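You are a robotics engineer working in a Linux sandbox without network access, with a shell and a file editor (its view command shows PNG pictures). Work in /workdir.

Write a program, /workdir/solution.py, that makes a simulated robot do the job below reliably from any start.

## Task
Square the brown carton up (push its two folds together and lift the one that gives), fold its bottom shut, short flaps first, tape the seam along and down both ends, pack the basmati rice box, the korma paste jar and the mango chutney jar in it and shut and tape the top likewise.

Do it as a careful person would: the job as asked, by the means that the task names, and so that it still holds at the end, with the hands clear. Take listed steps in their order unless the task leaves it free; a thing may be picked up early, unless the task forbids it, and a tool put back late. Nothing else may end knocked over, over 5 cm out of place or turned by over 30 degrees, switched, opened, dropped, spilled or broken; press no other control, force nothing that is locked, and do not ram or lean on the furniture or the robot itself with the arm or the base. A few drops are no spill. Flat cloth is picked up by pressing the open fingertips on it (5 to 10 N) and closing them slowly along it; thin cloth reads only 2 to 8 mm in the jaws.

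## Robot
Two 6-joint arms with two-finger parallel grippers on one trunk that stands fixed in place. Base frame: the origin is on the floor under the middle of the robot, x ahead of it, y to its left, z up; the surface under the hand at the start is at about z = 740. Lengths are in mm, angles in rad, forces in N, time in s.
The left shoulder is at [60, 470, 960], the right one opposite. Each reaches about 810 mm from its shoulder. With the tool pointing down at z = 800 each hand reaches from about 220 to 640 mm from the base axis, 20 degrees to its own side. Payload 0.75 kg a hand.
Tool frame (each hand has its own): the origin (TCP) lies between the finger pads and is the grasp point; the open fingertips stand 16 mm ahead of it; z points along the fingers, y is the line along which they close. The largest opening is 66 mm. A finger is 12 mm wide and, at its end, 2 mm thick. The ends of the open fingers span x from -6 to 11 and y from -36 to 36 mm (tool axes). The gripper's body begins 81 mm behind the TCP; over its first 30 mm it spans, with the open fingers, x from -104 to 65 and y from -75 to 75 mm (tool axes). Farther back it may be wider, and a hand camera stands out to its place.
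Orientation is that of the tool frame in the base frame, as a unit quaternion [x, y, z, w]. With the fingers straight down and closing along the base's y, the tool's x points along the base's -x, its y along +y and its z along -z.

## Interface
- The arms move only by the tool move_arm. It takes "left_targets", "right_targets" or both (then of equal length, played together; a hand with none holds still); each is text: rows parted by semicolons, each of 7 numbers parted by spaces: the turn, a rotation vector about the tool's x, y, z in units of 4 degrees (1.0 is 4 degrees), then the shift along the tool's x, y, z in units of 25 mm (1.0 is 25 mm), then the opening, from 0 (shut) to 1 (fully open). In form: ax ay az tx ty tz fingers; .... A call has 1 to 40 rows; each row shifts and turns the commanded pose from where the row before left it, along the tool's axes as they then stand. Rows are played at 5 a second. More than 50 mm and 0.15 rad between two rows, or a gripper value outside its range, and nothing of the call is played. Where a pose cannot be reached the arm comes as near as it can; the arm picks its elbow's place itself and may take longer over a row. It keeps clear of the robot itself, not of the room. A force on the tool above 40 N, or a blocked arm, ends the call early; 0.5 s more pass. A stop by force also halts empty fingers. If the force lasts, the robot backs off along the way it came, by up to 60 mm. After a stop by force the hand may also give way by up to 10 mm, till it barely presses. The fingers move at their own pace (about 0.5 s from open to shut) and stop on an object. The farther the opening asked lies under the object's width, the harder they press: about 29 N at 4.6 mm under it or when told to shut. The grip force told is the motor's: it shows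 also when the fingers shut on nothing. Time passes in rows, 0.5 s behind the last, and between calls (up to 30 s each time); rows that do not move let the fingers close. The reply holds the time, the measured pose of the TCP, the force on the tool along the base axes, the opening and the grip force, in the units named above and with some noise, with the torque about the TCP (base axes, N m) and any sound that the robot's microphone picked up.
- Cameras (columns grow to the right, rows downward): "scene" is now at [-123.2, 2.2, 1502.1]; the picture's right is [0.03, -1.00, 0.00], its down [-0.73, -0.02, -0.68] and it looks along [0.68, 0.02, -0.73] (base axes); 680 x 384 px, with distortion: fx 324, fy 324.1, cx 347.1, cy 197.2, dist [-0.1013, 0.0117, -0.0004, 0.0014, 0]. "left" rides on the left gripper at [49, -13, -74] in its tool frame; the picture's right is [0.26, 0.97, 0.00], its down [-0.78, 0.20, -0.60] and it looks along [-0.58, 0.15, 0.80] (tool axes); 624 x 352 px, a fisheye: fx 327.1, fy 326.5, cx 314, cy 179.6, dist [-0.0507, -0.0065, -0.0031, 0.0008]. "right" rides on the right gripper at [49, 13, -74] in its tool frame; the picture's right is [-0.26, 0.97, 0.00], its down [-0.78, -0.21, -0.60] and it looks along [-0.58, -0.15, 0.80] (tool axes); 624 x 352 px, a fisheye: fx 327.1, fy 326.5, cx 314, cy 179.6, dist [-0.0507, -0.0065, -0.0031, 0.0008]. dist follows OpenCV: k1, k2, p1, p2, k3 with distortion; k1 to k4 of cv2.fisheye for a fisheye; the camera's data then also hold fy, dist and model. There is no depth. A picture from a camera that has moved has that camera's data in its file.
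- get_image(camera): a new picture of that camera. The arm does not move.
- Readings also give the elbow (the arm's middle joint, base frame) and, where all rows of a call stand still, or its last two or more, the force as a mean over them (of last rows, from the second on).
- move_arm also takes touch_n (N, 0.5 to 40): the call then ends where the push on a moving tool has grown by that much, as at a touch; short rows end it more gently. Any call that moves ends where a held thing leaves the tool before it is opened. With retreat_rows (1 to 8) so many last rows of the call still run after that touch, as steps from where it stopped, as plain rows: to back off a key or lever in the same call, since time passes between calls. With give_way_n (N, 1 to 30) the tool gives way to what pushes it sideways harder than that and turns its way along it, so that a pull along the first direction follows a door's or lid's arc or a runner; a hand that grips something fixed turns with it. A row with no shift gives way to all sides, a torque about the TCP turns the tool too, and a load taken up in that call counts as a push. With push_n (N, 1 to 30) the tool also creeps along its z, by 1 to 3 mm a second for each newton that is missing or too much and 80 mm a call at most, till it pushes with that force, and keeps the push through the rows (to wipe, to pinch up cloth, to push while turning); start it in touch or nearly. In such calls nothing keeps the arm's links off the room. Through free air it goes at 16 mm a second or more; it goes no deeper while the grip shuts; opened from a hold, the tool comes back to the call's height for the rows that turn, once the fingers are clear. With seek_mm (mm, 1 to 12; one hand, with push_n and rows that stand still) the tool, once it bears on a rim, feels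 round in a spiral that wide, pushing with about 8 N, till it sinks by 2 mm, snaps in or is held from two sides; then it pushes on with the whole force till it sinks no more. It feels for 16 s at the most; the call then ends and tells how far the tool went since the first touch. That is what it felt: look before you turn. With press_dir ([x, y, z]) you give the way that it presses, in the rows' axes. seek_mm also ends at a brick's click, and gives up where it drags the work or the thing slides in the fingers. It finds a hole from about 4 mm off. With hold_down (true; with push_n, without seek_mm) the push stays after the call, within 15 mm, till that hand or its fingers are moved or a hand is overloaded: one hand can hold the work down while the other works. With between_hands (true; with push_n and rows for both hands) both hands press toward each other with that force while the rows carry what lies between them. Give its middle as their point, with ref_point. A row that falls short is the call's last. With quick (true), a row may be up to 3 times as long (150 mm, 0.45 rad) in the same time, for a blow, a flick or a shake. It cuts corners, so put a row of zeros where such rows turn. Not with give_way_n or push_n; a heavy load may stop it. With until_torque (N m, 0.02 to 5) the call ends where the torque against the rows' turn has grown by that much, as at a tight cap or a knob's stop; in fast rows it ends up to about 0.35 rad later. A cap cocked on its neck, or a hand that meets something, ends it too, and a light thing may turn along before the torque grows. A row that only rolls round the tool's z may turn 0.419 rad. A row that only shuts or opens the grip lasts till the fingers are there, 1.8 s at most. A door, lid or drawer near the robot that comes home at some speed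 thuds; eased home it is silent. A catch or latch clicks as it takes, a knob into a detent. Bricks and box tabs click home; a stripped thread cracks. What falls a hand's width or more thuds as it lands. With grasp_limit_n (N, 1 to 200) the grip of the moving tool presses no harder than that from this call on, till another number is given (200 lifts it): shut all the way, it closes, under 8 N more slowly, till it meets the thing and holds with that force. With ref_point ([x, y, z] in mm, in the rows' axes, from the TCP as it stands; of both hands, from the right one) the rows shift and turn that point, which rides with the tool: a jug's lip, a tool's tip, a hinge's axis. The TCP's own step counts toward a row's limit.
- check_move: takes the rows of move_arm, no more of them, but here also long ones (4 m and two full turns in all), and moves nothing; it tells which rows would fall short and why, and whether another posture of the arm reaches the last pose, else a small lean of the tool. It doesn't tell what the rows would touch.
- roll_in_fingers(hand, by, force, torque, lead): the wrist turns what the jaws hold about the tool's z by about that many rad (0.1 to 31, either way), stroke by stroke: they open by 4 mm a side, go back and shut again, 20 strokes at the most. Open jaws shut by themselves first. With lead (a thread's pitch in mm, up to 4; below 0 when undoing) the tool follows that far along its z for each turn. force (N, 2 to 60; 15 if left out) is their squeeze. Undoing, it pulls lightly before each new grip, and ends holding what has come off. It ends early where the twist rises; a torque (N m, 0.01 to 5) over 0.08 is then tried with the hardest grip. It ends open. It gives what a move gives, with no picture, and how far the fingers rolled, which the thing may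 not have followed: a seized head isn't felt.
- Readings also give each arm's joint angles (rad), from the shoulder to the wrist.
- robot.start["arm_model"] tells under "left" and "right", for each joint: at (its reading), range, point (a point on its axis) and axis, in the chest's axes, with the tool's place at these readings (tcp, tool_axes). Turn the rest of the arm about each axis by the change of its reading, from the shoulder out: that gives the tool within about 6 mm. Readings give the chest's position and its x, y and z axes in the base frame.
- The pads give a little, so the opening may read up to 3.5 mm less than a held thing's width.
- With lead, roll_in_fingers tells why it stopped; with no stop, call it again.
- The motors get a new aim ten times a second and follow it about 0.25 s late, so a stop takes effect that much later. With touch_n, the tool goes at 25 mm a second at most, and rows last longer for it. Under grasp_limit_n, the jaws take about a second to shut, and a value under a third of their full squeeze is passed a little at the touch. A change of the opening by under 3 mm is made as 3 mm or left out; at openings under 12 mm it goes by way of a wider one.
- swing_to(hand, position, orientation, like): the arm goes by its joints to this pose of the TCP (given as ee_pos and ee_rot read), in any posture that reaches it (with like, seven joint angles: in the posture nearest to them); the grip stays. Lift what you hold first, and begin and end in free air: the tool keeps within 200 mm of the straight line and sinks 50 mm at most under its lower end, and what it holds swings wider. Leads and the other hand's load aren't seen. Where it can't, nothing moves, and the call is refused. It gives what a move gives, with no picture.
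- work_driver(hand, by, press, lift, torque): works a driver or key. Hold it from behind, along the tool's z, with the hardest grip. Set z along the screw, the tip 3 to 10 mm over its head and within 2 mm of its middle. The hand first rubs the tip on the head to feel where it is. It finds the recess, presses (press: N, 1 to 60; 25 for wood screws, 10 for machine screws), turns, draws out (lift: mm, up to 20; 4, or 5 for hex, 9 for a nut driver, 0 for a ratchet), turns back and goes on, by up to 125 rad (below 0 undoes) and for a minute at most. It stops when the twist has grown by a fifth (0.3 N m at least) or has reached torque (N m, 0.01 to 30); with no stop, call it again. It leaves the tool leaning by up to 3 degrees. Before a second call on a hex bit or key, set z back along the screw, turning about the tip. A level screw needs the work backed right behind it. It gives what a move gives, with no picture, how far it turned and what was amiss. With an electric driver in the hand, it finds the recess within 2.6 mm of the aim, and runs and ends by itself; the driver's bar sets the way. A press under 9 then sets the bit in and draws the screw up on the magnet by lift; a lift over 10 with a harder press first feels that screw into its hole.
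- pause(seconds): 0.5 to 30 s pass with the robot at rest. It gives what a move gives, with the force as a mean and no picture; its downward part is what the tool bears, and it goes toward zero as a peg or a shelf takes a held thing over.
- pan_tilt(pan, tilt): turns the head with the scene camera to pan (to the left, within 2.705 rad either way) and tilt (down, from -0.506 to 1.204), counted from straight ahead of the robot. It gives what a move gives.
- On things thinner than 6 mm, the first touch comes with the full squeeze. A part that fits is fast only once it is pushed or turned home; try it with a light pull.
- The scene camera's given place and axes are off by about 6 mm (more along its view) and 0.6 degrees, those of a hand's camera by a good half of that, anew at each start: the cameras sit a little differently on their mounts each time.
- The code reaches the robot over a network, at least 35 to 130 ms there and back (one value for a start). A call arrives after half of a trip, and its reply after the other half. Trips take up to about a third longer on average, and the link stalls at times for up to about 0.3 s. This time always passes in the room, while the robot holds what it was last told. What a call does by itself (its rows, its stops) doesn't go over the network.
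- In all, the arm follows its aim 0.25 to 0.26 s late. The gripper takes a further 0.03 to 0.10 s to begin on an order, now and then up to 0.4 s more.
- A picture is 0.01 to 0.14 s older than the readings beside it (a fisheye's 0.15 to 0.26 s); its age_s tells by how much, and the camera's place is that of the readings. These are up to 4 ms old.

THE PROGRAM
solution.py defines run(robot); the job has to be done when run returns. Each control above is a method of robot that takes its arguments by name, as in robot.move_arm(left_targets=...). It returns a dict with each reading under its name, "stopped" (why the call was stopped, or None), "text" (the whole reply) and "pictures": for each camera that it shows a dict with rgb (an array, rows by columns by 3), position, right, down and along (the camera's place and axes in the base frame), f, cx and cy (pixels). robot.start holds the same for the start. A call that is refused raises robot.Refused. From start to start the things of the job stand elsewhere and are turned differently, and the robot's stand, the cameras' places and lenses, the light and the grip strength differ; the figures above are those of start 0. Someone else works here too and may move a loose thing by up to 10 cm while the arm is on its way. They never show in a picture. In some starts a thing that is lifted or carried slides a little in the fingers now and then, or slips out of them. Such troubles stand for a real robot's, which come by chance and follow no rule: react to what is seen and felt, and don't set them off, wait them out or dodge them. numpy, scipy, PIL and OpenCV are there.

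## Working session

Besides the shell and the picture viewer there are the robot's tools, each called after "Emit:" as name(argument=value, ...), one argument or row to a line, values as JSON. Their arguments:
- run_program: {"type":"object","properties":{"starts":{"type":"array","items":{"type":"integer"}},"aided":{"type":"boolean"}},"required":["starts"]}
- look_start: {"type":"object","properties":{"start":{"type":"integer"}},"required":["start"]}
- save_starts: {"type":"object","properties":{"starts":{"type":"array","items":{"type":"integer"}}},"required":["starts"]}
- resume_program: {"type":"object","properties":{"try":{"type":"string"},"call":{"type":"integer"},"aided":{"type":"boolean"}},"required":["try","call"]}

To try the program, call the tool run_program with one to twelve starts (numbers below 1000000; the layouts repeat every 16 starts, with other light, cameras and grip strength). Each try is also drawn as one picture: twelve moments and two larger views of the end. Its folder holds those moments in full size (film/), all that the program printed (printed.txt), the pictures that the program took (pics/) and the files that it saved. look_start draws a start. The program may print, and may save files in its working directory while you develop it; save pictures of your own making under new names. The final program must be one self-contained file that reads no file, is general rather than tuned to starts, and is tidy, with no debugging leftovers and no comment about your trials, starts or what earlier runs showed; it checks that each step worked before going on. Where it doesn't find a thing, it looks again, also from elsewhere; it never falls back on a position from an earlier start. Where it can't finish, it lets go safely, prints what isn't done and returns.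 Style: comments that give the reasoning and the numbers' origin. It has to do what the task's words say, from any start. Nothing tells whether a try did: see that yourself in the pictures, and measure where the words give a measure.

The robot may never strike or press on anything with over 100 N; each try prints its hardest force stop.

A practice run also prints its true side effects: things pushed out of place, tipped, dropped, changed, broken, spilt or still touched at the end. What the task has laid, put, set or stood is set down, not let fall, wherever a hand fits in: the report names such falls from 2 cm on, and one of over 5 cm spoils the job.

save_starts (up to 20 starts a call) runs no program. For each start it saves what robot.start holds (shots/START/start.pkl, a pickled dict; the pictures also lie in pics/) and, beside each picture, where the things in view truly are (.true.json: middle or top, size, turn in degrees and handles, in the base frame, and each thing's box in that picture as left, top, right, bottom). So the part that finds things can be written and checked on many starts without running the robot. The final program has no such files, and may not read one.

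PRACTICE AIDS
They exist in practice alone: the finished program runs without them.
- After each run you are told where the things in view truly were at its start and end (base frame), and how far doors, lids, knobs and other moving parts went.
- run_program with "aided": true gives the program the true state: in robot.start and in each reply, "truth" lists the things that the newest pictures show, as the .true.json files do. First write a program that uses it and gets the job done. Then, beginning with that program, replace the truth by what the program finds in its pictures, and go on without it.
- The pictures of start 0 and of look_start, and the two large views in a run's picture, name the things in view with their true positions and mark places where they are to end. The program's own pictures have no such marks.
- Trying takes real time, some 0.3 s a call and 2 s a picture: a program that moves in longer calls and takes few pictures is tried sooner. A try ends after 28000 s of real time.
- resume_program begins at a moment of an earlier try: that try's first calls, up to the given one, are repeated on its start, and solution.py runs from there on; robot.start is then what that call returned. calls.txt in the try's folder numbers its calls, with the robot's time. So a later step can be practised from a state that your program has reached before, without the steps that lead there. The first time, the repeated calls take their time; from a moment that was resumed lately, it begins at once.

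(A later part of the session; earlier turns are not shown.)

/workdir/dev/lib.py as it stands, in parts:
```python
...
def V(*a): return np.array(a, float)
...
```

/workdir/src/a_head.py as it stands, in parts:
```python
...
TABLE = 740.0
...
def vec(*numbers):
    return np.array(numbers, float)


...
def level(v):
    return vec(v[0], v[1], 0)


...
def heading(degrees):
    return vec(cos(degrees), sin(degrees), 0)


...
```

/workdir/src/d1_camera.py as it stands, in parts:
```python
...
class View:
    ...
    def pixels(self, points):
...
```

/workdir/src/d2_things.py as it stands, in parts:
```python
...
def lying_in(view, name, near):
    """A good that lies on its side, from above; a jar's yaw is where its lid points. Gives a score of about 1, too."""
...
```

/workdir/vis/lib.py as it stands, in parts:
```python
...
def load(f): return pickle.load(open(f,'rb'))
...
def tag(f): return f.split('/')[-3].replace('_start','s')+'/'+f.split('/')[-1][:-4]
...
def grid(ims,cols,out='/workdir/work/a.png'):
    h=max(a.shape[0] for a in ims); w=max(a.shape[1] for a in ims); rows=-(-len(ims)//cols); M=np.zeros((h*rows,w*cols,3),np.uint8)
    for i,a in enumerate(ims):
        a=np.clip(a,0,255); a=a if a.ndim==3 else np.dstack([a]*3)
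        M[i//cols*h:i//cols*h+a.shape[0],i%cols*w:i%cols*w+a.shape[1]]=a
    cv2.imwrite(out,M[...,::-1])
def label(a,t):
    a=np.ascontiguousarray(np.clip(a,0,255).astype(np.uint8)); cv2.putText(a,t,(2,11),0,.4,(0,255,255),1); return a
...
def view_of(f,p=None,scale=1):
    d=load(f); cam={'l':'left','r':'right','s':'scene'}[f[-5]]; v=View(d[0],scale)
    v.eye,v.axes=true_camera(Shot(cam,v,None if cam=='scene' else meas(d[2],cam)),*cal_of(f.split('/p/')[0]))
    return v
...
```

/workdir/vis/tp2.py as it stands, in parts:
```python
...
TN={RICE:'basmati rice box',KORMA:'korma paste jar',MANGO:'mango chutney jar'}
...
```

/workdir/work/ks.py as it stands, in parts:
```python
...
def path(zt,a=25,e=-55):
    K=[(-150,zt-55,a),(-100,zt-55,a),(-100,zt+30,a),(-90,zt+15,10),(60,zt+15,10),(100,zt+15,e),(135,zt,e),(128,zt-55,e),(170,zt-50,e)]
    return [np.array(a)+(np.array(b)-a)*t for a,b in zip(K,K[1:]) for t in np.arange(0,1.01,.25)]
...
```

```bash
cd /workdir && cat src/d4_eyes.py && sed -n 1,190p src/d2_things.py
```

```text
class Eyes:
    """Takes the pictures and finds the things of the job in them."""

    def __init__(self, arms):
        self.arms, self.mounts = arms, {camera: np.zeros(6) for camera in CAMERAS}
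        self.goods_view = None

    def shot(self, camera, scale=1):
        view = View(self.arms.call("get_image", camera=camera)["pictures"][camera], scale)
        return Shot(camera, view, self.arms.reading(camera) if camera in HANDS else None)

    def view(self, camera="scene", scale=1):
        shot = self.shot(camera, scale)
        shot.view.eye, shot.view.axes = true_camera(shot, self.arms.offsets, self.mounts)
        return shot.view

    def calibrate(self, carton):
        """Hands and cameras are up to 20 mm and 6 degrees from where they are read; looks at the table take that out."""
        arms, shots = self.arms, [self.shot("scene")]
        # One hand comes in over the middle as the other goes out.
        for left, right in zip(LOOKS, LOOKS[::-1]):
            arms.swing({"left": pose_for("left", left).gripping(1), "right": pose_for("right", right * MIRROR).gripping(1)})
            arms.call("pause", seconds=0.5)
            shots += [self.shot(hand) for hand in HANDS]
        arms.offsets, self.mounts = calibration(shots, surface_with(carton.frame))
        for hand in HANDS:
            arms.put_at(hand, HOME[hand])

    def find(self, what, hand, detect, least, view=None):
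        """Tries the head's camera, then the hand's own from four places, its picture shrunk to the head's scale."""
        score, found = detect(view or self.view())
        if score >= least:
            return found
        for x, y in ((300, 470), (420, 330), (300, 240), (360, 60)):
            self.arms.swing({hand: within_reach(hand, Pose(vec(x, y * SIDE[hand], 1060), DOWN, 1))})
            score, found = detect(self.view(hand, 0.5))
            if score >= least:
                self.arms.put_at(hand, HOME[hand])
                return found
        raise Setback(f"the {what} is nowhere to be seen")

    def carton(self, expected, before, lost):
        """The carton after a step, which may have left it as before; with lost, it may be anywhere near."""
        ranges = {k: (int(min(pair)) - 16, min(int(max(pair)) + 16, 108 if k % 4 < 2 else 92))
                  for k, pair in enumerate(zip(expected.flaps, before.flaps)) if np.ptp(pair) > 15}
        if lost and expected.stance == BOTTOM_UP and max(expected.flaps[2:]) < 25:
            ranges = dict.fromkeys((0, 1), (-12, 108))

        def detect(view):
            edges, reach = Edges(view), (170, 44) if lost else (110, 16)
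            score, carton = located(edges, expected, *reach)
            if before is not expected:
                other_score, other = located(edges, before, *reach)
                if other_score > 1.1 * score:
                    score, carton = other_score, other
            if lost and ranges:
                carton = located(edges, fit_flaps(edges, carton, ranges), 0, 0)[1]
            return score, fit_flaps(edges, carton, ranges)

        # The score is in mm of edge, each worth about 0.3: even the shut carton has more than 350.
        return self.find("carton", "right", detect, 270)

    def carton_by_hands(self, guess, mm=0):
        """The carton while the hands hide part of it."""
        return located(Edges(self.view()), guess, mm, 12)[1]

    def carton_under_hand(self, hand, carton):
        """The hand's camera errs as the hand's readings do, so the frame that it sees is the right one for that hand."""
        return Frame(carton.frame.c + offset_in(self.view(hand, 0.3), carton), carton.frame.psi)

    def goods(self, names, last):
        view = self.goods_view = self.view()
        return {name: self.find(name, "left", rice_in if name == RICE else lambda v: jar_in(v, name, last.get(name)), 0.5, view)
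                for name in names}

    def good_under_hand(self, name, good):
        score, seen = top_in(self.view("left"), name, good)
        if score < (0.55 if name == RICE else 0.8):
            raise Setback(f"the {name} is not under the hand")
        return seen

    def strayed_to(self, name, guess):
        seen = newly_in(self.view(), self.goods_view, name)
        return guess if seen is None else seen

    def lying(self, name, near):
        """The good if it lies on its side, else None. From anywhere but right above, a standing box looks as wide."""
        for _ in range(2):
            # At this lean the hand's camera looks down; the gripper's long side keeps off the trunk and the wall.
            aside = np.cross(Z, unit(level(near - SHOULDER["left"]))) * np.sign(420 - near[0])
            self.arms.swing({"left": fingers_at("left", near + (TABLE + 160) * Z, aside, 26, 180, grip=1)})
            self.arms.call("pause", seconds=0.5)
            score, good = lying_in(self.view("left", 0.5), name, near)
            if score < 0.7:
                return None
            near = good.p
        return good

    def room(self, name, goods):
        return room_in(self.view(), name, goods)

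    def gun(self):
        return self.find("tape gun", "right", gun_in, 0.5)

    def gun_under_hand(self, gun):
        score, seen = handle_in(self.view("right"), gun)
        if score < 0.7:
            raise Setback("the tape gun is not under the hand")
        return seen

    def roller(self, guess, along):
        """The roller in the right tool's axes."""
        view, hand = self.view(), self.arms.measured("right")
        lying = hand.axes @ turn(Y, -GUN_LEAN)
        score, seen = roller_in(view, lying[:, (1, 0, 2)] * (-1, 1, -1), hand.p + hand.axes @ guess, along)
        return hand.axes.T @ (seen - hand.p) if score > 0.3 else guess

    def tape_on(self, carton):
        """The share of the seam under tape, and its lengths down both ends; the right hand looks behind the carton."""
        view = self.view()
        if tape_along(view, carton) < 0.5:
            return 0, 0, 0
        pose = Pose(carton.frame.at(-205, -15, HINGE[carton.stance] + 60), turn(Z, carton.frame.psi + 90) @ DOWN, 1)
        self.arms.swing({"right": within_reach("right", pose)})
        behind = self.view("right", 0.3)
        behind.eye -= offset_in(behind, carton._replace(flaps=SHUT[carton.stance]))
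        self.arms.put_at("right", HOME["right"])
        return tape_along(view, carton), tape_down(view, carton, 1), tape_down(behind, carton, -1)


# Colours as log(red / green) and log(green / blue), which shade leaves alone. Taken against the
# table's, they hardly depend on the light either. Each is given by its middle and its spread.
GOLD = ((0.15, 0.55), (0.17, 0.33))
CHUTNEY = ((0.45, 0.22), (0.2, 0.27))
BLUE = ((-0.45, -0.95), (0.5, 0.5))
COOL = ((-0.4, -0.8), (0.6, 0.66))
RED = ((0.9, -0.05), (0.5, 0.3))
ORANGE = ((0.33, 0.6), (0.2, 0.35))


def tints(view):
    """Each pixel's colour against the table's, which is the commonest one in the picture's brighter part."""
    red, green, blue = np.moveaxis(np.log(blurred(view.rgb, 0.6) + 10), -1, 0)
    tint = np.dstack([red - green, green - blue])
    near = bright = tint[red >= np.percentile(red, 60)]
    for _ in range(3):
        misses = (abs(bright - np.median(near, 0)) / (0.1, 0.15)).max(-1)
        near = bright[misses <= max(1, misses.min())]
    return tint - np.median(near, 0)


def coloured(tint, colour):
    """1 where a picture has the colour, fading to 0 beyond the colour's spread."""
    middle, spread = colour
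    return np.float32(np.clip(0.5 + 2 * (1 - np.linalg.norm((tint - middle) / spread, axis=-1)), 0, 1))


def lid_coloured(view, tint):
    """A lid is gold, but for patches that mirror a lamp: those are nearly white, and much brighter than the table."""
    gold, green = coloured(tint, GOLD), view.rgb[..., 1]
    glare = np.clip((green - np.maximum(205, 1.25 * blurred(green, 20))) / 15, 0, 1)
    return np.maximum(gold, np.minimum(glare, 4 * blurred(gold, 4)))


def arc(radius, z, start=0, end=360, count=24, middle=(0, 0)):
    """Points (u, w, z) round a circle, counted from the direction w."""
    angles = start + (np.arange(count) + 0.5) * (end - start) / count
    return np.column_stack([middle[0] + radius * sin(angles), middle[1] + radius * cos(angles), np.full(count, z)])


def patch(us, ws, zs):
    return np.stack(np.meshgrid(us, ws, zs), -1).reshape(-1, 3)


def turned(points, places):
    """Points or directions (u, w, z) in the axes of each of some places, which are rows of x, y, psi and rise."""
    c, s, zero = cos(places[:, 2]), sin(places[:, 2]), np.zeros(len(places))
    return np.float32(points) @ np.float32([[-s, c, zero], [c, s, zero], [zero, zero, zero + 1]]).transpose(2, 0, 1)


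def placed(points, places):
    return turned(points, places) + np.float32(places[:, None, (0, 1, 3)])


def shows(view, image, points, places):
    """For each place, the mean of an image over the points."""
    return view.sample(image, placed(points, places)).mean(-1)


def lattice(middle, halves, counts):
    axes = [np.linspace(-half, half, 2 * count + 1) if half else [0] for half, count in zip(halves, counts)]
    return np.stack(np.meshgrid(*axes), -1).reshape(-1, len(halves)) + middle


def climb(score, options, halves, rounds=4):
    """The best of some rows of numbers, made better on ever finer lattices; gives its score, too."""
    for k in range(rounds + 1):
        scores = score(options)
        best = options[scores.argmax()]
        options = lattice(best, np.array(halves) / 2 ** k, [2] * len(best))
    return scores.max(), best


# Every 5 mm over as much of the table as the left hand can reach.
GOODS_AREA = lattice((480, 200), (300, 480), (60, 96))


def jar_in(view, name, last=None):
    """A gold lid on a body of the jar's colour, with something else around it. Gives a score of up to 1, too.

    Where the jar was last seen or put, a poorer likeness will do.
    """
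    tint = tints(view)
    gold, chutney, shiny = coloured(tint, GOLD), coloured(tint, CHUTNEY), lid_coloured(view, tint)
    body, either = (gold - chutney if name == KORMA else chutney - gold / 2), np.maximum(gold, chutney)
    lid = np.vstack([arc(19, GOOD_TOP, count=12), arc(10, GOOD_TOP, count=6)])
    front = np.vstack([arc(JAR_RADIUS, TABLE + z, 110, 250, 7) for z in (28, 40)])
    beside = np.vstack([arc(30, GOOD_TOP, -90, 90, 10), patch((-34, 34), 0, TABLE + vec(20, 32, 44))])

    def score(spots):
        away = np.degrees(np.arctan2(*(spots - view.eye[:2]).T[::-1]))
        places = np.column_stack([spots, away, 0 * away])
        known = np.linalg.norm(spots - last.p[:2], axis=1) < 25 if last else 0
        return (0.55 * shows(view, shiny, lid, places) + 0.45 * shows(view, body, front, places)
                - 0.6 * shows(view, either, beside, places) + 0.22 * known)

    spots = GOODS_AREA[view.sample(blurred(shiny, 3), np.insert(GOODS_AREA, 2, GOOD_TOP, 1)) > 0.3]
    if not len(spots):
        return 0, None
    fit, spot = climb(score, spots, (4, 4), 2)
    return fit, Good(level(spot), 0)


def rice_in(view):
    """The only blue thing: a box with blue ends and a blue and white top. Gives a score of about 1, too."""
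    tint = tints(view)
    blue, cool = coloured(tint, BLUE), coloured(tint, COOL)
    spots = np.insert(GOODS_AREA, 2, TABLE + 45, 1)
    rough = spots[view.sample(blurred(blue, 12), spots).argmax()]
    if view.sample(blurred(blue, 12), rough[None])[0] < 0.04:
        return 0, None
    sight, (long, short) = rough - view.eye, RICE_HALF
    shares = np.linspace(-0.92, 0.92, 10)
    top, left, right = (patch(us, long * shares, GOOD_TOP) for us in (short * shares, short + vec(2, 7), -short - vec(2, 7)))
    end = patch(short * shares, -long, np.interp(shares, (-1, 1), (TABLE, GOOD_TOP)))

    def score(places):
        # Behind the top is the table. The near end counts by how large it appears, compared with the top.
        askew = places[:, 2] - bearing(sight)
        behind = np.where(askew < 0, shows(view, cool, left, places), shows(view, cool, right, places))
        size = cos(askew) * norm(level(sight)) * (GOOD_TOP - TABLE) / (-2 * long * sight[2])
        return shows(view, cool, top, places) - behind / 2 + size * (shows(view, blue, end, places) - 0.5)

    fit, (x, y, yaw, _) = climb(score, lattice((*rough[:2], bearing(sight), 0), (60, 48, 90, 0), (10, 8, 9, 0)), (6, 6, 10, 0), 3)
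    return fit, Good(vec(x, y, 0), yaw)


def top_in(view, name, good):
    """A lid or the box's top from close above. Its size tells its height, which comes as the result's z."""
    edges, tint = Edges(view), tints(view)
    image = blurred(coloured(tint, BLUE) if name == RICE else lid_coloured(view, tint), 2)
    if name == RICE:
        yaw, spin, tangents = good.yaw, 4, np.repeat([Y, X], (24, 24), 0)
        inner, line, outer = (np.vstack([patch((-short, short), np.linspace(-48, 48, 12), GOOD_TOP),
                                         patch(np.linspace(-20, 20, 12), (-long, long), GOOD_TOP)])
                              for long, short in RICE_HALF + vec(-2, 0, 2)[:, None])
    else:
        # On its near side the lid is seen against the jar, so only the far side has a contrast in colour.
        yaw, spin, tangents = bearing(good.p - view.eye), 0, arc(1, 0, 90, 450, 48)
        line = arc(LID_RADIUS, GOOD_TOP, count=48)
        inner, outer = (arc(LID_RADIUS + more, GOOD_TOP, -110, 110) for more in (-2, 2))

    def score(places):
        return (shows(view, image, inner, places) - shows(view, image, outer, places)
                + edges.support(placed(line, places), turned(tangents, places), edges.coarse).mean(-1))

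    fit, (x, y, yaw, rise) = climb(score, lattice((*good.p[:2], yaw, -2), (28, 28, 2 * spin, 14), (14, 14, 2, 2)),
                                   (2, 2, spin, 6))
    return fit, Good(vec(x, y, rise), yaw)


def newly_in(view, earlier, name):
    """Where a good's colour has appeared since an earlier picture of the head's camera, or None."""
    colour = {RICE: BLUE, KORMA: GOLD, MANGO: CHUTNEY}[name]
    spots = np.insert(GOODS_AREA, 2, TABLE + 30, 1)
    gain = view.sample(blurred(coloured(tints(view), colour) - coloured(tints(earlier), colour), 5), spots)
    return level(spots[gain.argmax()]) if gain.max() > 0.2 else None


def lying_in(view, name, near):
    """A good that lies on its side, from above; a jar's yaw is where its lid points. Gives a score of about 1, too."""
    edges, tint = Edges(view), tints(view)
    image, shares = coloured(tint, COOL), np.linspace(-0.8, 0.8, 6)
    if name == RICE:
        side = patch(LYING_HALF, np.linspace(-48, 48, 12), TABLE + 2 * RICE_HALF[1])
        ends = patch(LYING_HALF * shares, RICE_HALF[0] * vec(-1, 1), side[0, 2])
        marks = []
    else:
        side = np.vstack([patch(JAR_RADIUS, np.linspace(-28, 6, 8), TABLE + JAR_RADIUS),
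                          patch(LID_RADIUS, np.linspace(24, 34, 4), TABLE + JAR_RADIUS)])
        ends, neck, lid, body = (np.vstack([arc(radius, w, -55, 55, 6)[:, (0, 2, 1)] + side[0, 2] * Z for radius, w in rings])
                                 for rings in (((25, -LYING_HALF), (22, 36)), ((20, 19),), ((22, 26), (22, 32)), ((27, -9), (27, 7))))
        gold, chutney = lid_coloured(view, tint), coloured(tint, CHUTNEY)
        dark = np.minimum(cv2.morphologyEx(np.log(view.rgb[..., 0] + 20), cv2.MORPH_BLACKHAT, np.ones((9, 9))), 0.5)
        image = np.max([image, gold, chutney], 0)
        marks = [(0.3 * (gold - 1), lid), (0.3 * ((gold if name == KORMA else chutney) - 1), body), (dark, neck)]
    line = np.vstack([side, side * (-1, 1, 1), ends])
    outward = np.repeat([X, -X, -Y, Y], (12, 12, 6, 6), 0)
    image = blurred(image, 1.5)
    marks += [(image, line - 4 * outward), (-image, line + 4 * outward)]

    def score(places):
        return (sum(shows(view, mark, points, places) for mark, points in marks)
                + edges.support(placed(line, places), turned(np.cross(Z, outward), places), edges.coarse).mean(-1))

    fit, (x, y, yaw, _) = climb(score, lattice((*near[:2], 0, 0), (66, 66, 180, 0), (13, 13, 18, 0)), (4, 4, 8, 0))
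    return fit, Good(vec(x, y, 0), yaw)
```

```bash
cd /workdir && cat work/tip5.py && cat vis/tp2.py && cat vis/tp3.py && cat vis/lib.py
```

```text
RNG = np.random.default_rng()
def truth_of(s, name):
    r = s.arms.call('get_image', camera='scene'); T = r['truth']
    t = next((x for x in T if x['name'] == TNAME[name]), TRUTH[TNAME[name]]); c = vec(*t['centre'])
    if name == RICE: return Good(level(c), t['yaw']), t['tilt']
    lid = min((vec(*x['centre']) for x in T if x['name'] == 'lid'), key=lambda p: norm(p - c), default=c)
    return Good(level(c), bearing(lid - c)), t['tilt']

def knock(s, name):
    arms = s.arms; g = s.goods[name]; lean, height = s.pick(name)
    arms.glide({'left': arms.raised('left', TABLE + 175)}, step=15)
    for k in range(300):
        yaw = RNG.uniform(-180, 180); p = g.p + unit(level(SHOULDER['left'] - g.p)) * k / 5
        low = Pose(p + (TABLE + 68) * Z, tool_axes(-Z, heading(yaw + 90)) @ lean).turned(heading(yaw if name == RICE else yaw + 90), RNG.choice([50, -50]))
        qs = [joints_for('left', low.shifted(z * Z - b * low.axes[:, 2]), 580) for z in (0, 120) for b in (0, 45)]
        if all(q is not None and abs(q[5]) < 150 and abs(q[3]) < 100 and 20 < q[4] < 110 and q[1] < 66 for q in qs) and (low.p - 250 * low.axes[:, 2])[0] > 230 and low.axes[2, 2] < -0.6: break
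    high = low.shifted(120 * Z); back = -45 * low.axes[:, 2]
    arms.swing({'left': high}, step=25); arms.glide({'left': low}, step=12, rest=1); arms.grip({'left': 1}); s.good_rest = None
    arms.glide({'left': [low.shifted(back), high.shifted(back), high]}, step=12)
    raise Setback('knocked ' + name)
TODO = list(GOODS) * 2
def tipping(s):
    if not TODO: raise Enough
    s.tries.clear(); name = TODO.pop(0); s.goods = s.eyes.goods(GOODS, s.goods); knock(s, name)
Job.tipping = tipping
_next = Job.next_step
Job.next_step = lambda s: _next(s) if not s.arms.offsets['left'].any() or s.astray else s.tipping
_lying_in = lying_in
def lying_in(view, name, near):
    sc, g = _lying_in(view, name, near); t = TRUTH[TNAME[name]]
    print(f'      LY [{N[0]}] {name[0]} {sc:.2f} rough {norm(level(near - t["centre"])):.0f} fine {norm(level(g.p - t["centre"])):.0f} tilt {t["tilt"]}', '' if TNAME[name] in FRESH else 'stale'); return sc, g
_lying = Eyes.lying
def lying(s, name, near): NOTE.clear(); NOTE.update(what='tipped hand', name=name, h=160); return _lying(s, name, near)
Eyes.lying = lying
exec(open('/workdir/vis/lib.py').read())
TN={RICE:'basmati rice box',KORMA:'korma paste jar',MANGO:'mango chutney jar'}
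def cases(pat='14[1-9]*'):
    for f in sorted(glob.glob(f'/workdir/runs/{pat}/p/*.pkl'))+['/workdir/runs/136_start62/p/101s.pkl','/workdir/runs/131_start47/p/315s.pkl']:
        p,T,r,n=load(f)
        if not (n.get('what','').startswith('tipped') or '/13' in f): continue
        for name in ([n['name']] if f[-5]=='l' and 'name' in n else GOODS):
            t=next((x for x in T or [] if x['name']==TN[name]),None)
            if t is None: continue
            c=vec(*t['centre']); yaw=t['yaw']
            if name!=RICE:
                lids=[vec(*x['centre']) for x in T if x['name']=='lid' and norm(vec(*x['centre'])-c)<36]; yaw=bearing(lids[0]-c) if lids else None
            yield f,name,c,yaw,t['tilt'],n
if __name__=='__main__' and len(sys.argv)>1 and sys.argv[1]=='show':
    ims=[];seen=set()
    for f,name,c,yaw,tilt,n in cases():
        key=(f.split('/p/')[0],name,tuple(np.round(c/25)),tilt//45)
        if f[-5]=='s' and tilt>45 and key not in seen:
            seen.add(key); v=view_of(f); ims.append(label(cv2.resize(crop(np.uint8(v.rgb),v.pixels(c),60,56),None,fx=2.2,fy=2.2,interpolation=cv2.INTER_CUBIC),f'{tag(f)} {tilt}'))
    print(len(ims)); grid(ims[:60],10)
exec(open('/workdir/vis/tp2.py').read())
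from collections import defaultdict
R=defaultdict(list); t0=time.time();k=0
for f,name,c,yaw,tilt,n in cases():
    if f[-5]!='l' or n['h'] not in(150,170): continue
    v=view_of(f,scale=0.5); sc,g=lying_in(v,name,c+(25,-30,0)); k+=1; ly=45<tilt<135
    R[name,ly].append(f"{tag(f)[2:-1]} {sc:.2f}"+(f" {norm(level(g.p-c)):.0f}/{'-' if yaw is None else round(wrap(g.yaw-yaw,180 if name==RICE else 360))}" if ly else f' o{norm(level(v.eye-c)):.0f}'))
for k_,x in R.items(): print(k_,' | '.join(x))
print((time.time()-t0)/k)
import glob,pickle,sys,os,time
for f in sorted(glob.glob('/workdir/src/[a-d]*.py')): exec(compile(open(f).read(),f,'exec'))
np.set_printoptions(precision=1,suppress=True,linewidth=200)
def load(f): return pickle.load(open(f,'rb'))
def shots(what,pat='1*',cam='*'):
    for f in sorted(glob.glob(f'/workdir/runs/{pat}/p/*{cam}.pkl')):
        d=load(f)
        if len(d)<4: continue
        p,t,r,n=d
        if n.get('what')==what: yield f,p,{x['name']:x for x in t or []},r,n
def tag(f): return f.split('/')[-3].replace('_start','s')+'/'+f.split('/')[-1][:-4]
def meas(r,h): return Pose(vec(*r[h+'_ee_pos']),Rotation.from_quat(r[h+'_ee_rot']).as_matrix())
def grid(ims,cols,out='/workdir/work/a.png'):
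    h=max(a.shape[0] for a in ims); w=max(a.shape[1] for a in ims); rows=-(-len(ims)//cols); M=np.zeros((h*rows,w*cols,3),np.uint8)
    for i,a in enumerate(ims):
        a=np.clip(a,0,255); a=a if a.ndim==3 else np.dstack([a]*3)
        M[i//cols*h:i//cols*h+a.shape[0],i%cols*w:i%cols*w+a.shape[1]]=a
    cv2.imwrite(out,M[...,::-1])
def label(a,t):
    a=np.ascontiguousarray(np.clip(a,0,255).astype(np.uint8)); cv2.putText(a,t,(2,11),0,.4,(0,255,255),1); return a
def first_truth(run,name):
    for f in sorted(glob.glob(f'{run}/p/*.pkl')):
        for x in load(f)[1] or []:
            if x['name']==name: return x
from functools import lru_cache
@lru_cache(None)
def cal_of(run):
    S=sorted(glob.glob(f'{run}/state/*.pkl'),key=lambda s:-int(os.path.basename(s)[:-4]))
    s=load(S[0]) if S else {}
    if 'cal' in s: return s['cal']
    return {h:np.zeros(6) for h in HANDS},{**{h:np.zeros(6) for h in HANDS},'scene':np.r_[0,0,0,np.degrees(Rotation.from_matrix(s.get('mend',np.eye(3))).as_rotvec())]}
def view_of(f,p=None,scale=1):
    d=load(f); cam={'l':'left','r':'right','s':'scene'}[f[-5]]; v=View(d[0],scale)
    v.eye,v.axes=true_camera(Shot(cam,v,None if cam=='scene' else meas(d[2],cam)),*cal_of(f.split('/p/')[0]))
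    return v
def true_hand(f,h): return bent(h,meas(load(f)[2],h),cal_of(f.split('/p/')[0])[0][h])
def draw(v,c,img=None,col=(0,255,0),k=3):
    P,T,W=outline(c,v.eye,6); f=c.frame; px=v.pixels(f.c+P[:,:1]*f.u+P[:,1:2]*f.w+P[:,2:]*Z)
    if img is None: img=cv2.resize(np.uint8(v.rgb),None,fx=k,fy=k,interpolation=cv2.INTER_CUBIC)
    for x,y in np.int32((px+.5)*k): cv2.circle(img,(x,y),1,col,-1)
    return img,px.mean(0)*k
def crop(img,c,w=400,h=330): return cv2.getRectSubPix(img,(w,h),(float(c[0]),float(c[1])))
def revive(o):
    if isinstance(o, dict): return globals()[o['_t']](*map(revive, o['a'])) if '_t' in o else {k: revive(v) for k, v in o.items()}
    if type(o) in (list, tuple): return type(o)(map(revive, o))
    return o
```

```bash
cd /workdir && cat > vis/tp4.py <<'E'
exec(open('/workdir/vis/tp2.py').read())
ims=[]
for s,c in [(43,209),(50,247),(50,264),(50,383),(44,145),(43,182),(50,221),(57,233)]:
    fs=[f for f in glob.glob(f'/workdir/runs/145_start{s}/p/*l.pkl') if abs(int(os.path.basename(f)[:3])-c)<=1]
    for f in fs:
        p,T,r,n=load(f); name=n['name']; t=next((x for x in T or [] if x['name']==TN[name]),None)
        v=view_of(f,scale=0.5); V=view_of(f)
        near=vec(*t['centre']) if t else level(v.eye)
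        sc,g=lying_in(v,name,near)
        im=np.uint8(V.rgb).copy(); x,y=V.pixels(g.p+(TABLE+27)*Z); cv2.circle(im,(int(x),int(y)),4,(0,255,0),-1)
        x2,y2=V.pixels(g.p+(TABLE+27)*Z+33*heading(g.yaw)); cv2.line(im,(int(x),int(y)),(int(x2),int(y2)),(0,255,0),1)
        ims.append(label(cv2.resize(im,None,fx=.62,fy=.62,interpolation=cv2.INTER_AREA),f'{tag(f)} {name[:5]} {sc:.2f} tilt {t and t["tilt"]}'))
        print(tag(f),name,round(sc,2),t and (t['tilt'],t['centre']),g.p)
grid(ims,4)
E
python3 vis/tp4.py; grep -n "LY \[\(209\|206\)\]" runs/145_start43/printed.txt; grep -n "LY \[\(24.\|26.\|38.\)\]" runs/145_start50/printed.txt
```

```text
145s43/209l korma jar 1.46 None [382.8   3.    0. ]
145s50/247l korma jar 1.58 None [284.9 197.4   0. ]
145s50/264l korma jar 1.57 None [293.1 207.2   0. ]
145s50/383l mango jar 1.12 None [528.6  89.5   0. ]
145s44/145l mango jar 0.59 (90, [446.0, -2.0, 767.0]) [443.    2.1   0. ]
145s43/182l rice box 0.45 None [522.1  82.1   0. ]
145s50/221l rice box 0.4 None [398.8  86.1   0. ]
145s57/233l rice box 0.51 (90, [619.0, 87.0, 763.0]) [618.5  83.9   0. ]
```

View /workdir/work/a.png

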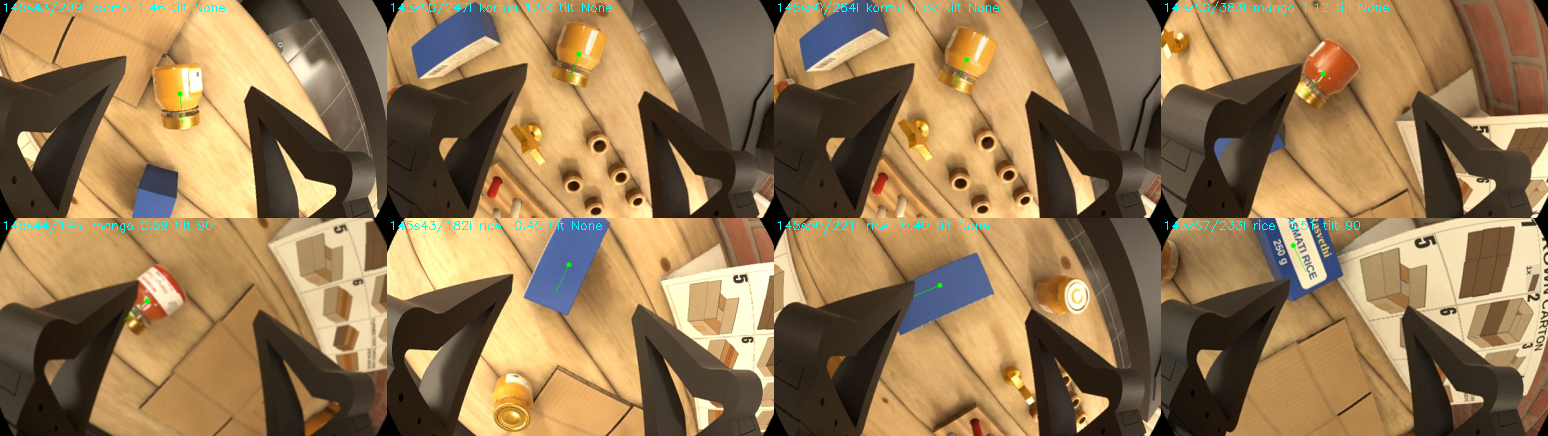

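```bash
cd /workdir && grep -n "fast" -B12 -A8 runs/144_start43/solution.py | sed -n 1,60p; sed -n 1,286p src/b_arms.py
```

```text
# ------------------------------------------------------------------------------------------------
# The arms
# ------------------------------------------------------------------------------------------------

# Sizes from robot.start["arm_model"]. The upper arm is cranked by 60 mm over its 300 mm.
SHOULDER = {h: vec(60, 470 * SIDE[h], 960) for h in HANDS}
UPPER_ARM, FOREARM, WRIST_TO_TCP = 305.9, 300.0, 199.7
CRANK = np.degrees(np.arctan2(60, 300))
JOINT_LOW = vec(-172, -102, 4, -172, -103, -173)
JOINT_HIGH = vec(172, 69.5, 176, 172, 124, 173)
# From shoulder to wrist. A straighter arm magnifies its joints' friction till the robot stops it for force.
STRETCH, FULL_STRETCH = 575, 597
TIP = 16             # the fingertips stand this far ahead of the TCP
OPENING = 66
DOWN = tool_axes(-Z, Y)


class Pose(namedtuple("Pose", "p axes grip", defaults=[None])):
    """The TCP's place, the tool's axes and the opening (0 to 1; None leaves it as it is)."""

    def shifted(self, step):
        return self._replace(p=self.p + step)

    def turned(self, axis, degrees, pivot=np.zeros(3)):
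        """Turned about a point that is given in the tool's axes."""
        axes = turn(axis, degrees) @ self.axes
        return Pose(self.p + (self.axes - axes) @ pivot, axes, self.grip)

    def gripping(self, grip):
        return self._replace(grip=grip)


# Straight ahead of each shoulder the arms hide nothing of the work from the head's camera.
HOME = {h: Pose(vec(300, 470 * SIDE[h], 1060), DOWN) for h in HANDS}


def stretch(hand, pose):
    return norm(pose.p - WRIST_TO_TCP * pose.axes[:, 2] - SHOULDER[hand])


def joints_for(hand, pose, limit=FULL_STRETCH):
    """Waist, shoulder, elbow, roll, pitch and twist for a pose, with the elbow up; None if too far."""
    d = pose.p - WRIST_TO_TCP * pose.axes[:, 2] - SHOULDER[hand]
    length = norm(d)
    if length > limit:
        return None
    ahead = unit(level(d))
    side = np.cross(Z, ahead)
    rise = np.arctan2(d[2], d @ ahead) + np.arccos(
        min(1, (UPPER_ARM ** 2 + length ** 2 - FOREARM ** 2) / (2 * UPPER_ARM * length)))
    fore = unit(d - UPPER_ARM * (ahead * np.cos(rise) + Z * np.sin(rise)))
    shoulder = 90 - np.degrees(rise) - CRANK
    elbow = 90 - np.degrees(np.arctan2(fore[2], fore @ ahead)) - shoulder
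    _, y, z = pose.axes.T
    up = np.cross(fore, side)
    roll = np.arctan2(z @ side, -(z @ up))
    hinge = side * np.cos(roll) + up * np.sin(roll)
    pitch = np.arccos(np.clip(fore @ z, -1, 1))
    twist = np.arctan2(np.cross(hinge, y) @ z, hinge @ y)
    return vec(bearing(ahead), shoulder, elbow, *np.degrees([roll, pitch, twist]))


def pose_for(hand, joints):
    waist, shoulder, elbow, roll, pitch, twist = joints
    ahead, side = heading(waist), heading(waist + 90)
    upper = ahead * sin(shoulder + CRANK) + Z * cos(shoulder + CRANK)
    fore = ahead * sin(shoulder + elbow) + Z * cos(shoulder + elbow)
    up = np.cross(fore, side)
    z = fore * cos(pitch) + (side * sin(roll) - up * cos(roll)) * sin(pitch)
    hinge = side * cos(roll) + up * sin(roll)
    y = hinge * cos(twist) + np.cross(z, hinge) * sin(twist)
    return Pose(SHOULDER[hand] + UPPER_ARM * upper + FOREARM * fore + WRIST_TO_TCP * z, tool_axes(z, y))


def bent(hand, pose, angles):
    """The pose that the arm takes when each of its joints turns by a further angle."""
    return pose_for(hand, joints_for(hand, pose, np.inf) + angles).gripping(pose.grip)


def within_reach(hand, pose, axis=None, limit=STRETCH, pivot=np.zeros(3)):
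    """The pose, leaned (about the given axis, else toward the shoulder) till the arm reaches it."""
    if axis is None:
        axis = np.cross(pose.axes[:, 2], SHOULDER[hand] - pose.p)
    for degrees in range(60):
        leaned = min((pose.turned(axis, sign * degrees, pivot) for sign in (1, -1)),
                     key=lambda option: stretch(hand, option))
        if stretch(hand, leaned) <= limit and joints_for(hand, leaned)[1] <= 66:
            return leaned
    raise Setback(f"the {hand} hand cannot reach {pose.p.round()}")


def either_way(hand, pose, twist):
    """The jaws grip alike after half a turn: the way round that leaves the last joint nearer to twist."""
    def miss(option):
        return abs(joints_for(hand, within_reach(hand, option))[5] - twist)
    return min((pose, pose._replace(axes=pose.axes @ turn(Z, 180))), key=miss)


def fingers_at(hand, tip, outward, lean, camera, grip=0):
    """Fingertips at a point, the wrist leaned outward, the hand's camera turned from there by so many degrees."""
    x = turn(Z, camera) @ outward
    axes = turn(np.cross(Z, outward), lean) @ tool_axes(-Z, np.cross(-Z, x))
    return within_reach(hand, Pose(tip - TIP * axes[:, 2], axes, grip))


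def overreach(hand, point, force):
    """How far beyond a point the soft arm must aim to push on it with a force (N).

    The waist gives about 0.75 degrees per N m and shoulder and elbow a third of that; along the
    arm only the wrist gives.
    """
    out = level(point - SHOULDER[hand])
    lever = out @ out / 1000
    ahead = unit(out)
    side = np.cross(Z, ahead)
    return (side * (force @ side) * (0.013 * lever + 0.3) + ahead * (force @ ahead) * 0.3
            + Z * force[2] * (0.0045 * lever + 0.2))


class Arms:
    """Moves the arms by absolute poses. The robot takes steps from its last aim, so that is kept here.

    Each joint truly stands some degrees from its reading. All poses outside this class are true ones.
    """

    def __init__(self, robot):
        self.robot, self.reply = robot, robot.start
        self.offsets = {h: np.zeros(6) for h in HANDS}
        self.aim = {h: self.measured(h).gripping(min(1, self.width(h) / OPENING)) for h in HANDS}

    def call(self, control, **arguments):
        try:
            reply = getattr(self.robot, control)(**arguments)
        except self.robot.Refused as refusal:
            raise Setback(f"{control} was refused: {refusal}") from None
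        if "left_ee_pos" in reply:
            self.reply = reply
        return reply

    def reading(self, hand):
        return Pose(vec(*self.reply[hand + "_ee_pos"]), Rotation.from_quat(self.reply[hand + "_ee_rot"]).as_matrix())

    def measured(self, hand):
        return bent(hand, self.reading(hand), self.offsets[hand])

    def as_read(self, hand, pose):
        return bent(hand, pose, -self.offsets[hand])

    def width(self, hand):
        return self.reply[hand + "_width"]

    def holds(self, hand):
        return self.aim[hand].grip == 0 and self.width(hand) > 1.5

    def force(self, hand):
        return vec(*self.reply[hand + "_contact_force"])

    def heard(self, sound):
        return sound in (self.reply.get("heard") or "")

    def play(self, paths, **options):
        """Plays a pose a row for each hand. A call that ends early is a setback."""
        for hand, path in paths.items():
            joints = [joints_for(hand, pose) for pose in path]
            if any(q is None or (q < JOINT_LOW).any() or (q > JOINT_HIGH).any() for q in joints):
                raise Setback(f"the {hand} arm cannot follow its way to {path[-1].p.round()}")
        for first in range(0, max(map(len, paths.values())), 40):
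            rows = {}
            for hand, path in paths.items():
                lines = []
                for pose in path[first:first + 40]:
                    pose = pose.gripping(self.aim[hand].grip if pose.grip is None else pose.grip)
                    start, end = self.as_read(hand, self.aim[hand]), self.as_read(hand, pose)
                    spin = np.degrees(Rotation.from_matrix(start.axes.T @ end.axes).as_rotvec()) / 4
                    shift = start.axes.T @ (end.p - start.p) / 25
                    lines.append(" ".join(f"{n:.4f}" for n in (*spin, *shift, pose.grip)))
                    self.aim[hand] = pose
                rows[hand + "_targets"] = ";".join(lines)
            reply = self.call("move_arm", **rows, **options)
            if reply["stopped"] or "out of reach" in reply["text"] or "clear of" in reply["text"]:
                for hand in paths:
                    self.aim[hand] = self.measured(hand).gripping(self.aim[hand].grip)
                why = reply["stopped"] or "an arm fell short of its way"
                raise Slip(why) if "left the tool" in why else Setback(why)

    def glide(self, ways, step=30, spin=6, rest=0, **options):
        """Straight lines through each hand's pose or poses, the hands abreast, at most step mm and spin degrees a row."""
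        ways = {h: [way] if isinstance(way, Pose) else way for h, way in ways.items()}
        paths = {h: [self.aim[h]] for h in ways}
        for goals in zip(*ways.values()):
            legs = [(paths[h][-1], goal) for h, goal in zip(ways, goals)]
            count = int(np.ceil(max(max(norm(b.p - a.p) / step, angle_between(a.axes, b.axes) / spin, 1)
                                    for a, b in legs)))
            for hand, (a, b) in zip(ways, legs):
                swing = Rotation.from_matrix(a.axes.T @ b.axes).as_rotvec()
                paths[hand] += [Pose(a.p + (b.p - a.p) * t, a.axes @ Rotation.from_rotvec(swing * t).as_matrix(), b.grip)
                                for t in np.arange(1, count + 1) / count]
        self.play({h: path[1:] + path[-1:] * rest for h, path in paths.items()}, **options)

    def shift(self, steps, **options):
        self.glide({h: self.aim[h].shifted(step) for h, step in steps.items()}, **options)

    def raised(self, hand, height):
        """The hand's aim, straight up to at least this height, leaned if the arm needs that."""
        return within_reach(hand, self.aim[hand].shifted(Z * max(0, height - self.aim[hand].p[2])))

    def grip(self, openings):
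        """Four still rows let the fingers get there."""
        self.glide({h: self.aim[h].gripping(opening) for h, opening in openings.items()}, rest=3)

    def let_go(self, openings):
        """Takes the sideways strain out of the arms first, or they would spring off and take a light thing along."""
        self.glide({h: [self.aim[h].shifted(level(self.measured(h).p - self.aim[h].p)).gripping(grip)
                        for grip in (self.aim[h].grip, opening)] for h, opening in openings.items()}, rest=3)

    def swing(self, goals, step=42, spin=7.5):
        """Through free air by the joints, which takes a long turn of the tool the way round that the wrist allows."""
        ends = {h: (joints_for(h, self.aim[h]), joints_for(h, goal)) for h, goal in goals.items()}
        if any(q is None for pair in ends.values() for q in pair):
            raise Setback("a pose is out of reach")
        count = 1
        while True:
            paths = {h: [pose_for(h, a + (b - a) * t).gripping(goals[h].grip) for t in np.linspace(0, 1, count + 1)]
                     for h, (a, b) in ends.items()}
            if all(norm(b.p - a.p) < step and angle_between(a.axes, b.axes) < spin
                   for path in paths.values() for a, b in zip(path, path[1:])):
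                return self.play({h: path[1:] for h, path in paths.items()})
            count += 1 + count // 6

    def put_at(self, hand, pose):
        """The robot's own joint move. Its aim is absolute, so it also mends ours after stops and pushes."""
        goal, sign = self.as_read(hand, pose), -SIDE[hand]
        waist, shoulder, elbow, roll, pitch, twist = np.radians(joints_for(hand, goal, np.inf))
        self.call("swing_to", hand=hand, position=goal.p.tolist(),
                  orientation=Rotation.from_matrix(goal.axes).as_quat().tolist(),
                  like=[float(q) for q in (sign * waist, shoulder, 0, elbow, sign * roll, pitch, sign * twist)])
        self.aim[hand] = pose.gripping(self.aim[hand].grip)

    def settle(self, points, weights=(1, 1, 0), within=5):
        """Weight and friction leave the tool off its aim: move the aim by the miss. Friction swallows less than 5 mm."""
        for _ in range(2):
            misses = {h: (point - self.measured(h).p) * weights for h, point in points.items()}
            misses = {h: miss for h, miss in misses.items() if norm(miss) > within}
            if not misses:
                return
            self.shift(misses, step=8, rest=1)

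    def set_down(self, heights, doubt=4):
        """Lowers hands, which should come to bear within doubt mm of those heights, till they stop following their aim."""
        self.shift({h: Z * min(0, z + 9 - self.measured(h).p[2]) for h, z in heights.items()}, step=8, rest=1)
        sinking = list(heights)
        free = {h: self.force(h)[2] for h in heights}
        for _ in range(11):
            before = {h: self.measured(h).p[2] for h in sinking}
            self.shift({h: -4 * Z for h in sinking}, rest=1)
            borne = {h: self.force(h)[2] - max(free[h], 4) for h in sinking}
            # Well above the table, a hand that stands still is more likely held by its joints' friction.
            sinking = [h for h in sinking if (borne[h] < 14 if before[h] > heights[h] + doubt
                                              else borne[h] < 5 and before[h] - self.measured(h).p[2] > 1.5)]
            if not sinking:
                return
        raise Setback(f"the {sinking[0]} hand does not come down where the table should be")

    @staticmethod
    def aside(hand, pose, height):
        """A pose over the work and nearer to the hand's shoulder, where the tool can turn clear of the other hand."""
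        p = pose.p + 110 * unit(level(SHOULDER[hand] - pose.p))
        return within_reach(hand, pose._replace(p=vec(p[0], p[1], max(p[2], height))))

    def come(self, goals, height):
        """From home to poses over the work, whose highest part the fingertips clear at the given height."""
        self.swing({h: self.aside(h, goal, height) for h, goal in goals.items()})
        self.glide({h: [within_reach(h, goal.shifted(Z * max(0, height - goal.p[2]))), goal]
                    for h, goal in goals.items()}, step=25, rest=1)

    def leave(self, hands, height):
        """Straight up to the given height, aside and home."""
        ways = {}
        for hand in hands:
            over = self.raised(hand, height)
            ways[hand] = [over, self.aside(hand, over, height)]
        self.glide(ways, step=20)
        for hand in hands:
            self.put_at(hand, HOME[hand])
grep: runs/144_start43/solution.py: No such file or directory
```

```bash
cd /workdir && ls runs | tail -8; ls work/tip*; grep -n "fast" work/tip4.py; grep -n "fell short" -B6 runs/145_start50/printed.txt | cut -c1-200 | head -30
```

```text
144_start50
144_start62
144_start67
145_start43
145_start44
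145_start50
145_start57
145_start61
work/tip.py
work/tip2.py
work/tip3.py
work/tip4.py
work/tip5.py
45:             fast=(-10, 10, [(6, (-10, 41, 10)), (49, (8, 41, 10), (54, 29, 10), (80, 32, 10))]),
```

```bash
cd /workdir && sed -n 30,70p work/tip4.py; ls runs/145_start50; grep -n "fell short" runs/145_start50/*.txt | cut -c1-200| head; grep -n "out of reach\|clear of" runs/145_start50/*.txt | cut -c1-300 | head -5
```

```text
    edge = g.p + 33 * way + TABLE * Z; side = np.cross(Z, way)
    def at(x, z, lean=0):
        pose = either_way('left', Pose(edge + way * x + Z * (z + (name != RICE) * 3 + TIP), tool_axes(-Z, side), 0.42), 0)
        return within_reach('left', pose.turned(side, lean, TIP * Z), pivot=TIP * Z)
    def say():
        t = TRUTH[TNAME[name]]; m = arms.measured('left'); tip = m.p + TIP * m.axes[:, 2] - edge
        return f"({tip @ way:.0f},{tip[2]:.0f})F{arms.force('left')[2]:.0f}:{(vec(*t['centre']) + off - edge) @ way:.0f}/{abs(t['tilt'] - 90)}"
    x0, l0, stages = KINDS[kind]
    arms.swing({'left': at(x0, 150, l0)}); arms.glide({'left': at(x0, 72, l0)}, step=15, rest=1); arms.settle({'left': at(x0, 72, l0).p}); d = arms.aim['left'].p - at(x0, 72, l0).p
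    out = []
    for step, *qs in stages:
        arms.glide({'left': [at(*q).shifted(d) for q in qs]}, step=step, spin=8, rest=1); out.append(say())
    print('      tip', name[0], kind, round(wrap(bearing(way) - bearing(SHOULDER['left'] - g.p))), 'x%+.0f' % (at(0, 40).axes[:, 0] @ way), *out, end=' ')
    arms.glide({'left': arms.raised('left', TABLE + 170)}, step=12)
KINDS = dict(arc=(-10, 20, [(6, (-10, 42, 20)), (5, (8, 42, 20), (20, 36, 20)), (5, (30, 26, 20), (40, 18, 20)), (8, (70, 28, 20))]),
             fast=(-10, 10, [(6, (-10, 41, 10)), (49, (8, 41, 10), (54, 29, 10), (80, 32, 10))]),
             ride=(-10, 0, [(6, (-10, 40, 0)), (5, (4, 41, 14), (18, 37, 28)), (5, (30, 28, 38), (38, 19, 45)), (8, (70, 30, 45))]))
def tipping(s):
    name = RICE; VERBOSE[0] = 0
    s.goods = s.eyes.goods([name], s.goods); g = home = s.goods[name]; d = g.p - level(SHOULDER['left']); off = level(g.p - TRUTH[TNAME[name]]['centre']); tilt = 0
    for kind in list(KINDS) * 3:
        try:
            if not 45 < tilt < 135:
                s.goods[name] = g; spot = home.p - unit(d) * max(0, norm(d) - 570)
                knock(s, name, spot[:2], bearing(d) + RNG.uniform(-75, 75) + (90 if name == RICE else 0))
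                NOTE.clear(); NOTE.update(what='tipped scene', name=name); g, tilt = peek(s, name, truth_of(s, name)[0].p, off)
            if 45 < tilt < 135:
                trial(s, name, g, off, kind); g, tilt = peek(s, name, g.p, off); print('UP' if not 45 < tilt < 135 else 'no')
        except Setback as x:
            print('failed', x); s.good_rest = Pose(home.p + TABLE * Z, s.grip_on(name, home).axes), 57; s.stand_back(); g, tilt = peek(s, name, truth_of(s, name)[0].p, off)
    raise Enough
_next = Job.next_step
Job.tipping = tipping
Job.next_step = lambda s: _next(s) if not s.arms.offsets['left'].any() else s.tipping
calls.txt
film
film.png
log.txt
p
pics
printed.txt
solution.py
state
runs/145_start50/log.txt:119:right_good: an arm fell short of its way
runs/145_start50/log.txt:120:!! [126] an arm fell short of its way :: play:290 < glide:304 < tip_up:1431 < right_good:1412
runs/145_start50/log.txt:271:right_good: an arm fell short of its way
runs/145_start50/log.txt:272:!! [253] an arm fell short of its way :: play:290 < glide:304 < tip_up:1431 < right_good:1412
runs/145_start50/log.txt:290:right_good: an arm fell short of its way
runs/145_start50/log.txt:291:!! [270] an arm fell short of its way :: play:290 < glide:304 < tip_up:1431 < right_good:1412
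runs/145_start50/log.txt:309:right_good: an arm fell short of its way
runs/145_start50/log.txt:310:!! [287] an arm fell short of its way :: play:290 < glide:304 < tip_up:1431 < right_good:1412
runs/145_start50/log.txt:328:right_good: an arm fell short of its way
runs/145_start50/log.txt:329:!! [304] an arm fell short of its way :: play:290 < glide:304 < tip_up:1431 < right_good:1412
runs/145_start50/log.txt:117:    >>[126] left hand out of reach, approached as far as the arm can: row 17 (row 17: the arm would meet the robot's body; short by 5.0 mm and 0.0 rad)
runs/145_start50/log.txt:269:    >>[253] left hand out of reach, approached as far as the arm can: row 15 (row 15: the arm would meet the robot's body; short by 4.0 mm and 0.0 rad)
runs/145_start50/log.txt:288:    >>[270] left hand out of reach, approached as far as the arm can: row 17 (row 17: the arm would meet the robot's body; short by 5.0 mm and 0.0 rad)
runs/145_start50/log.txt:307:    >>[287] left hand out of reach, approached as far as the arm can: row 11 (row 11: the arm would meet the robot's body; short by 5.0 mm and 0.0 rad)
runs/145_start50/log.txt:326:    >>[304] left hand out of reach, approached as far as the arm can: row 11 (row 11: the arm would meet the robot's body; short by 4.0 mm and 0.0 rad)
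```

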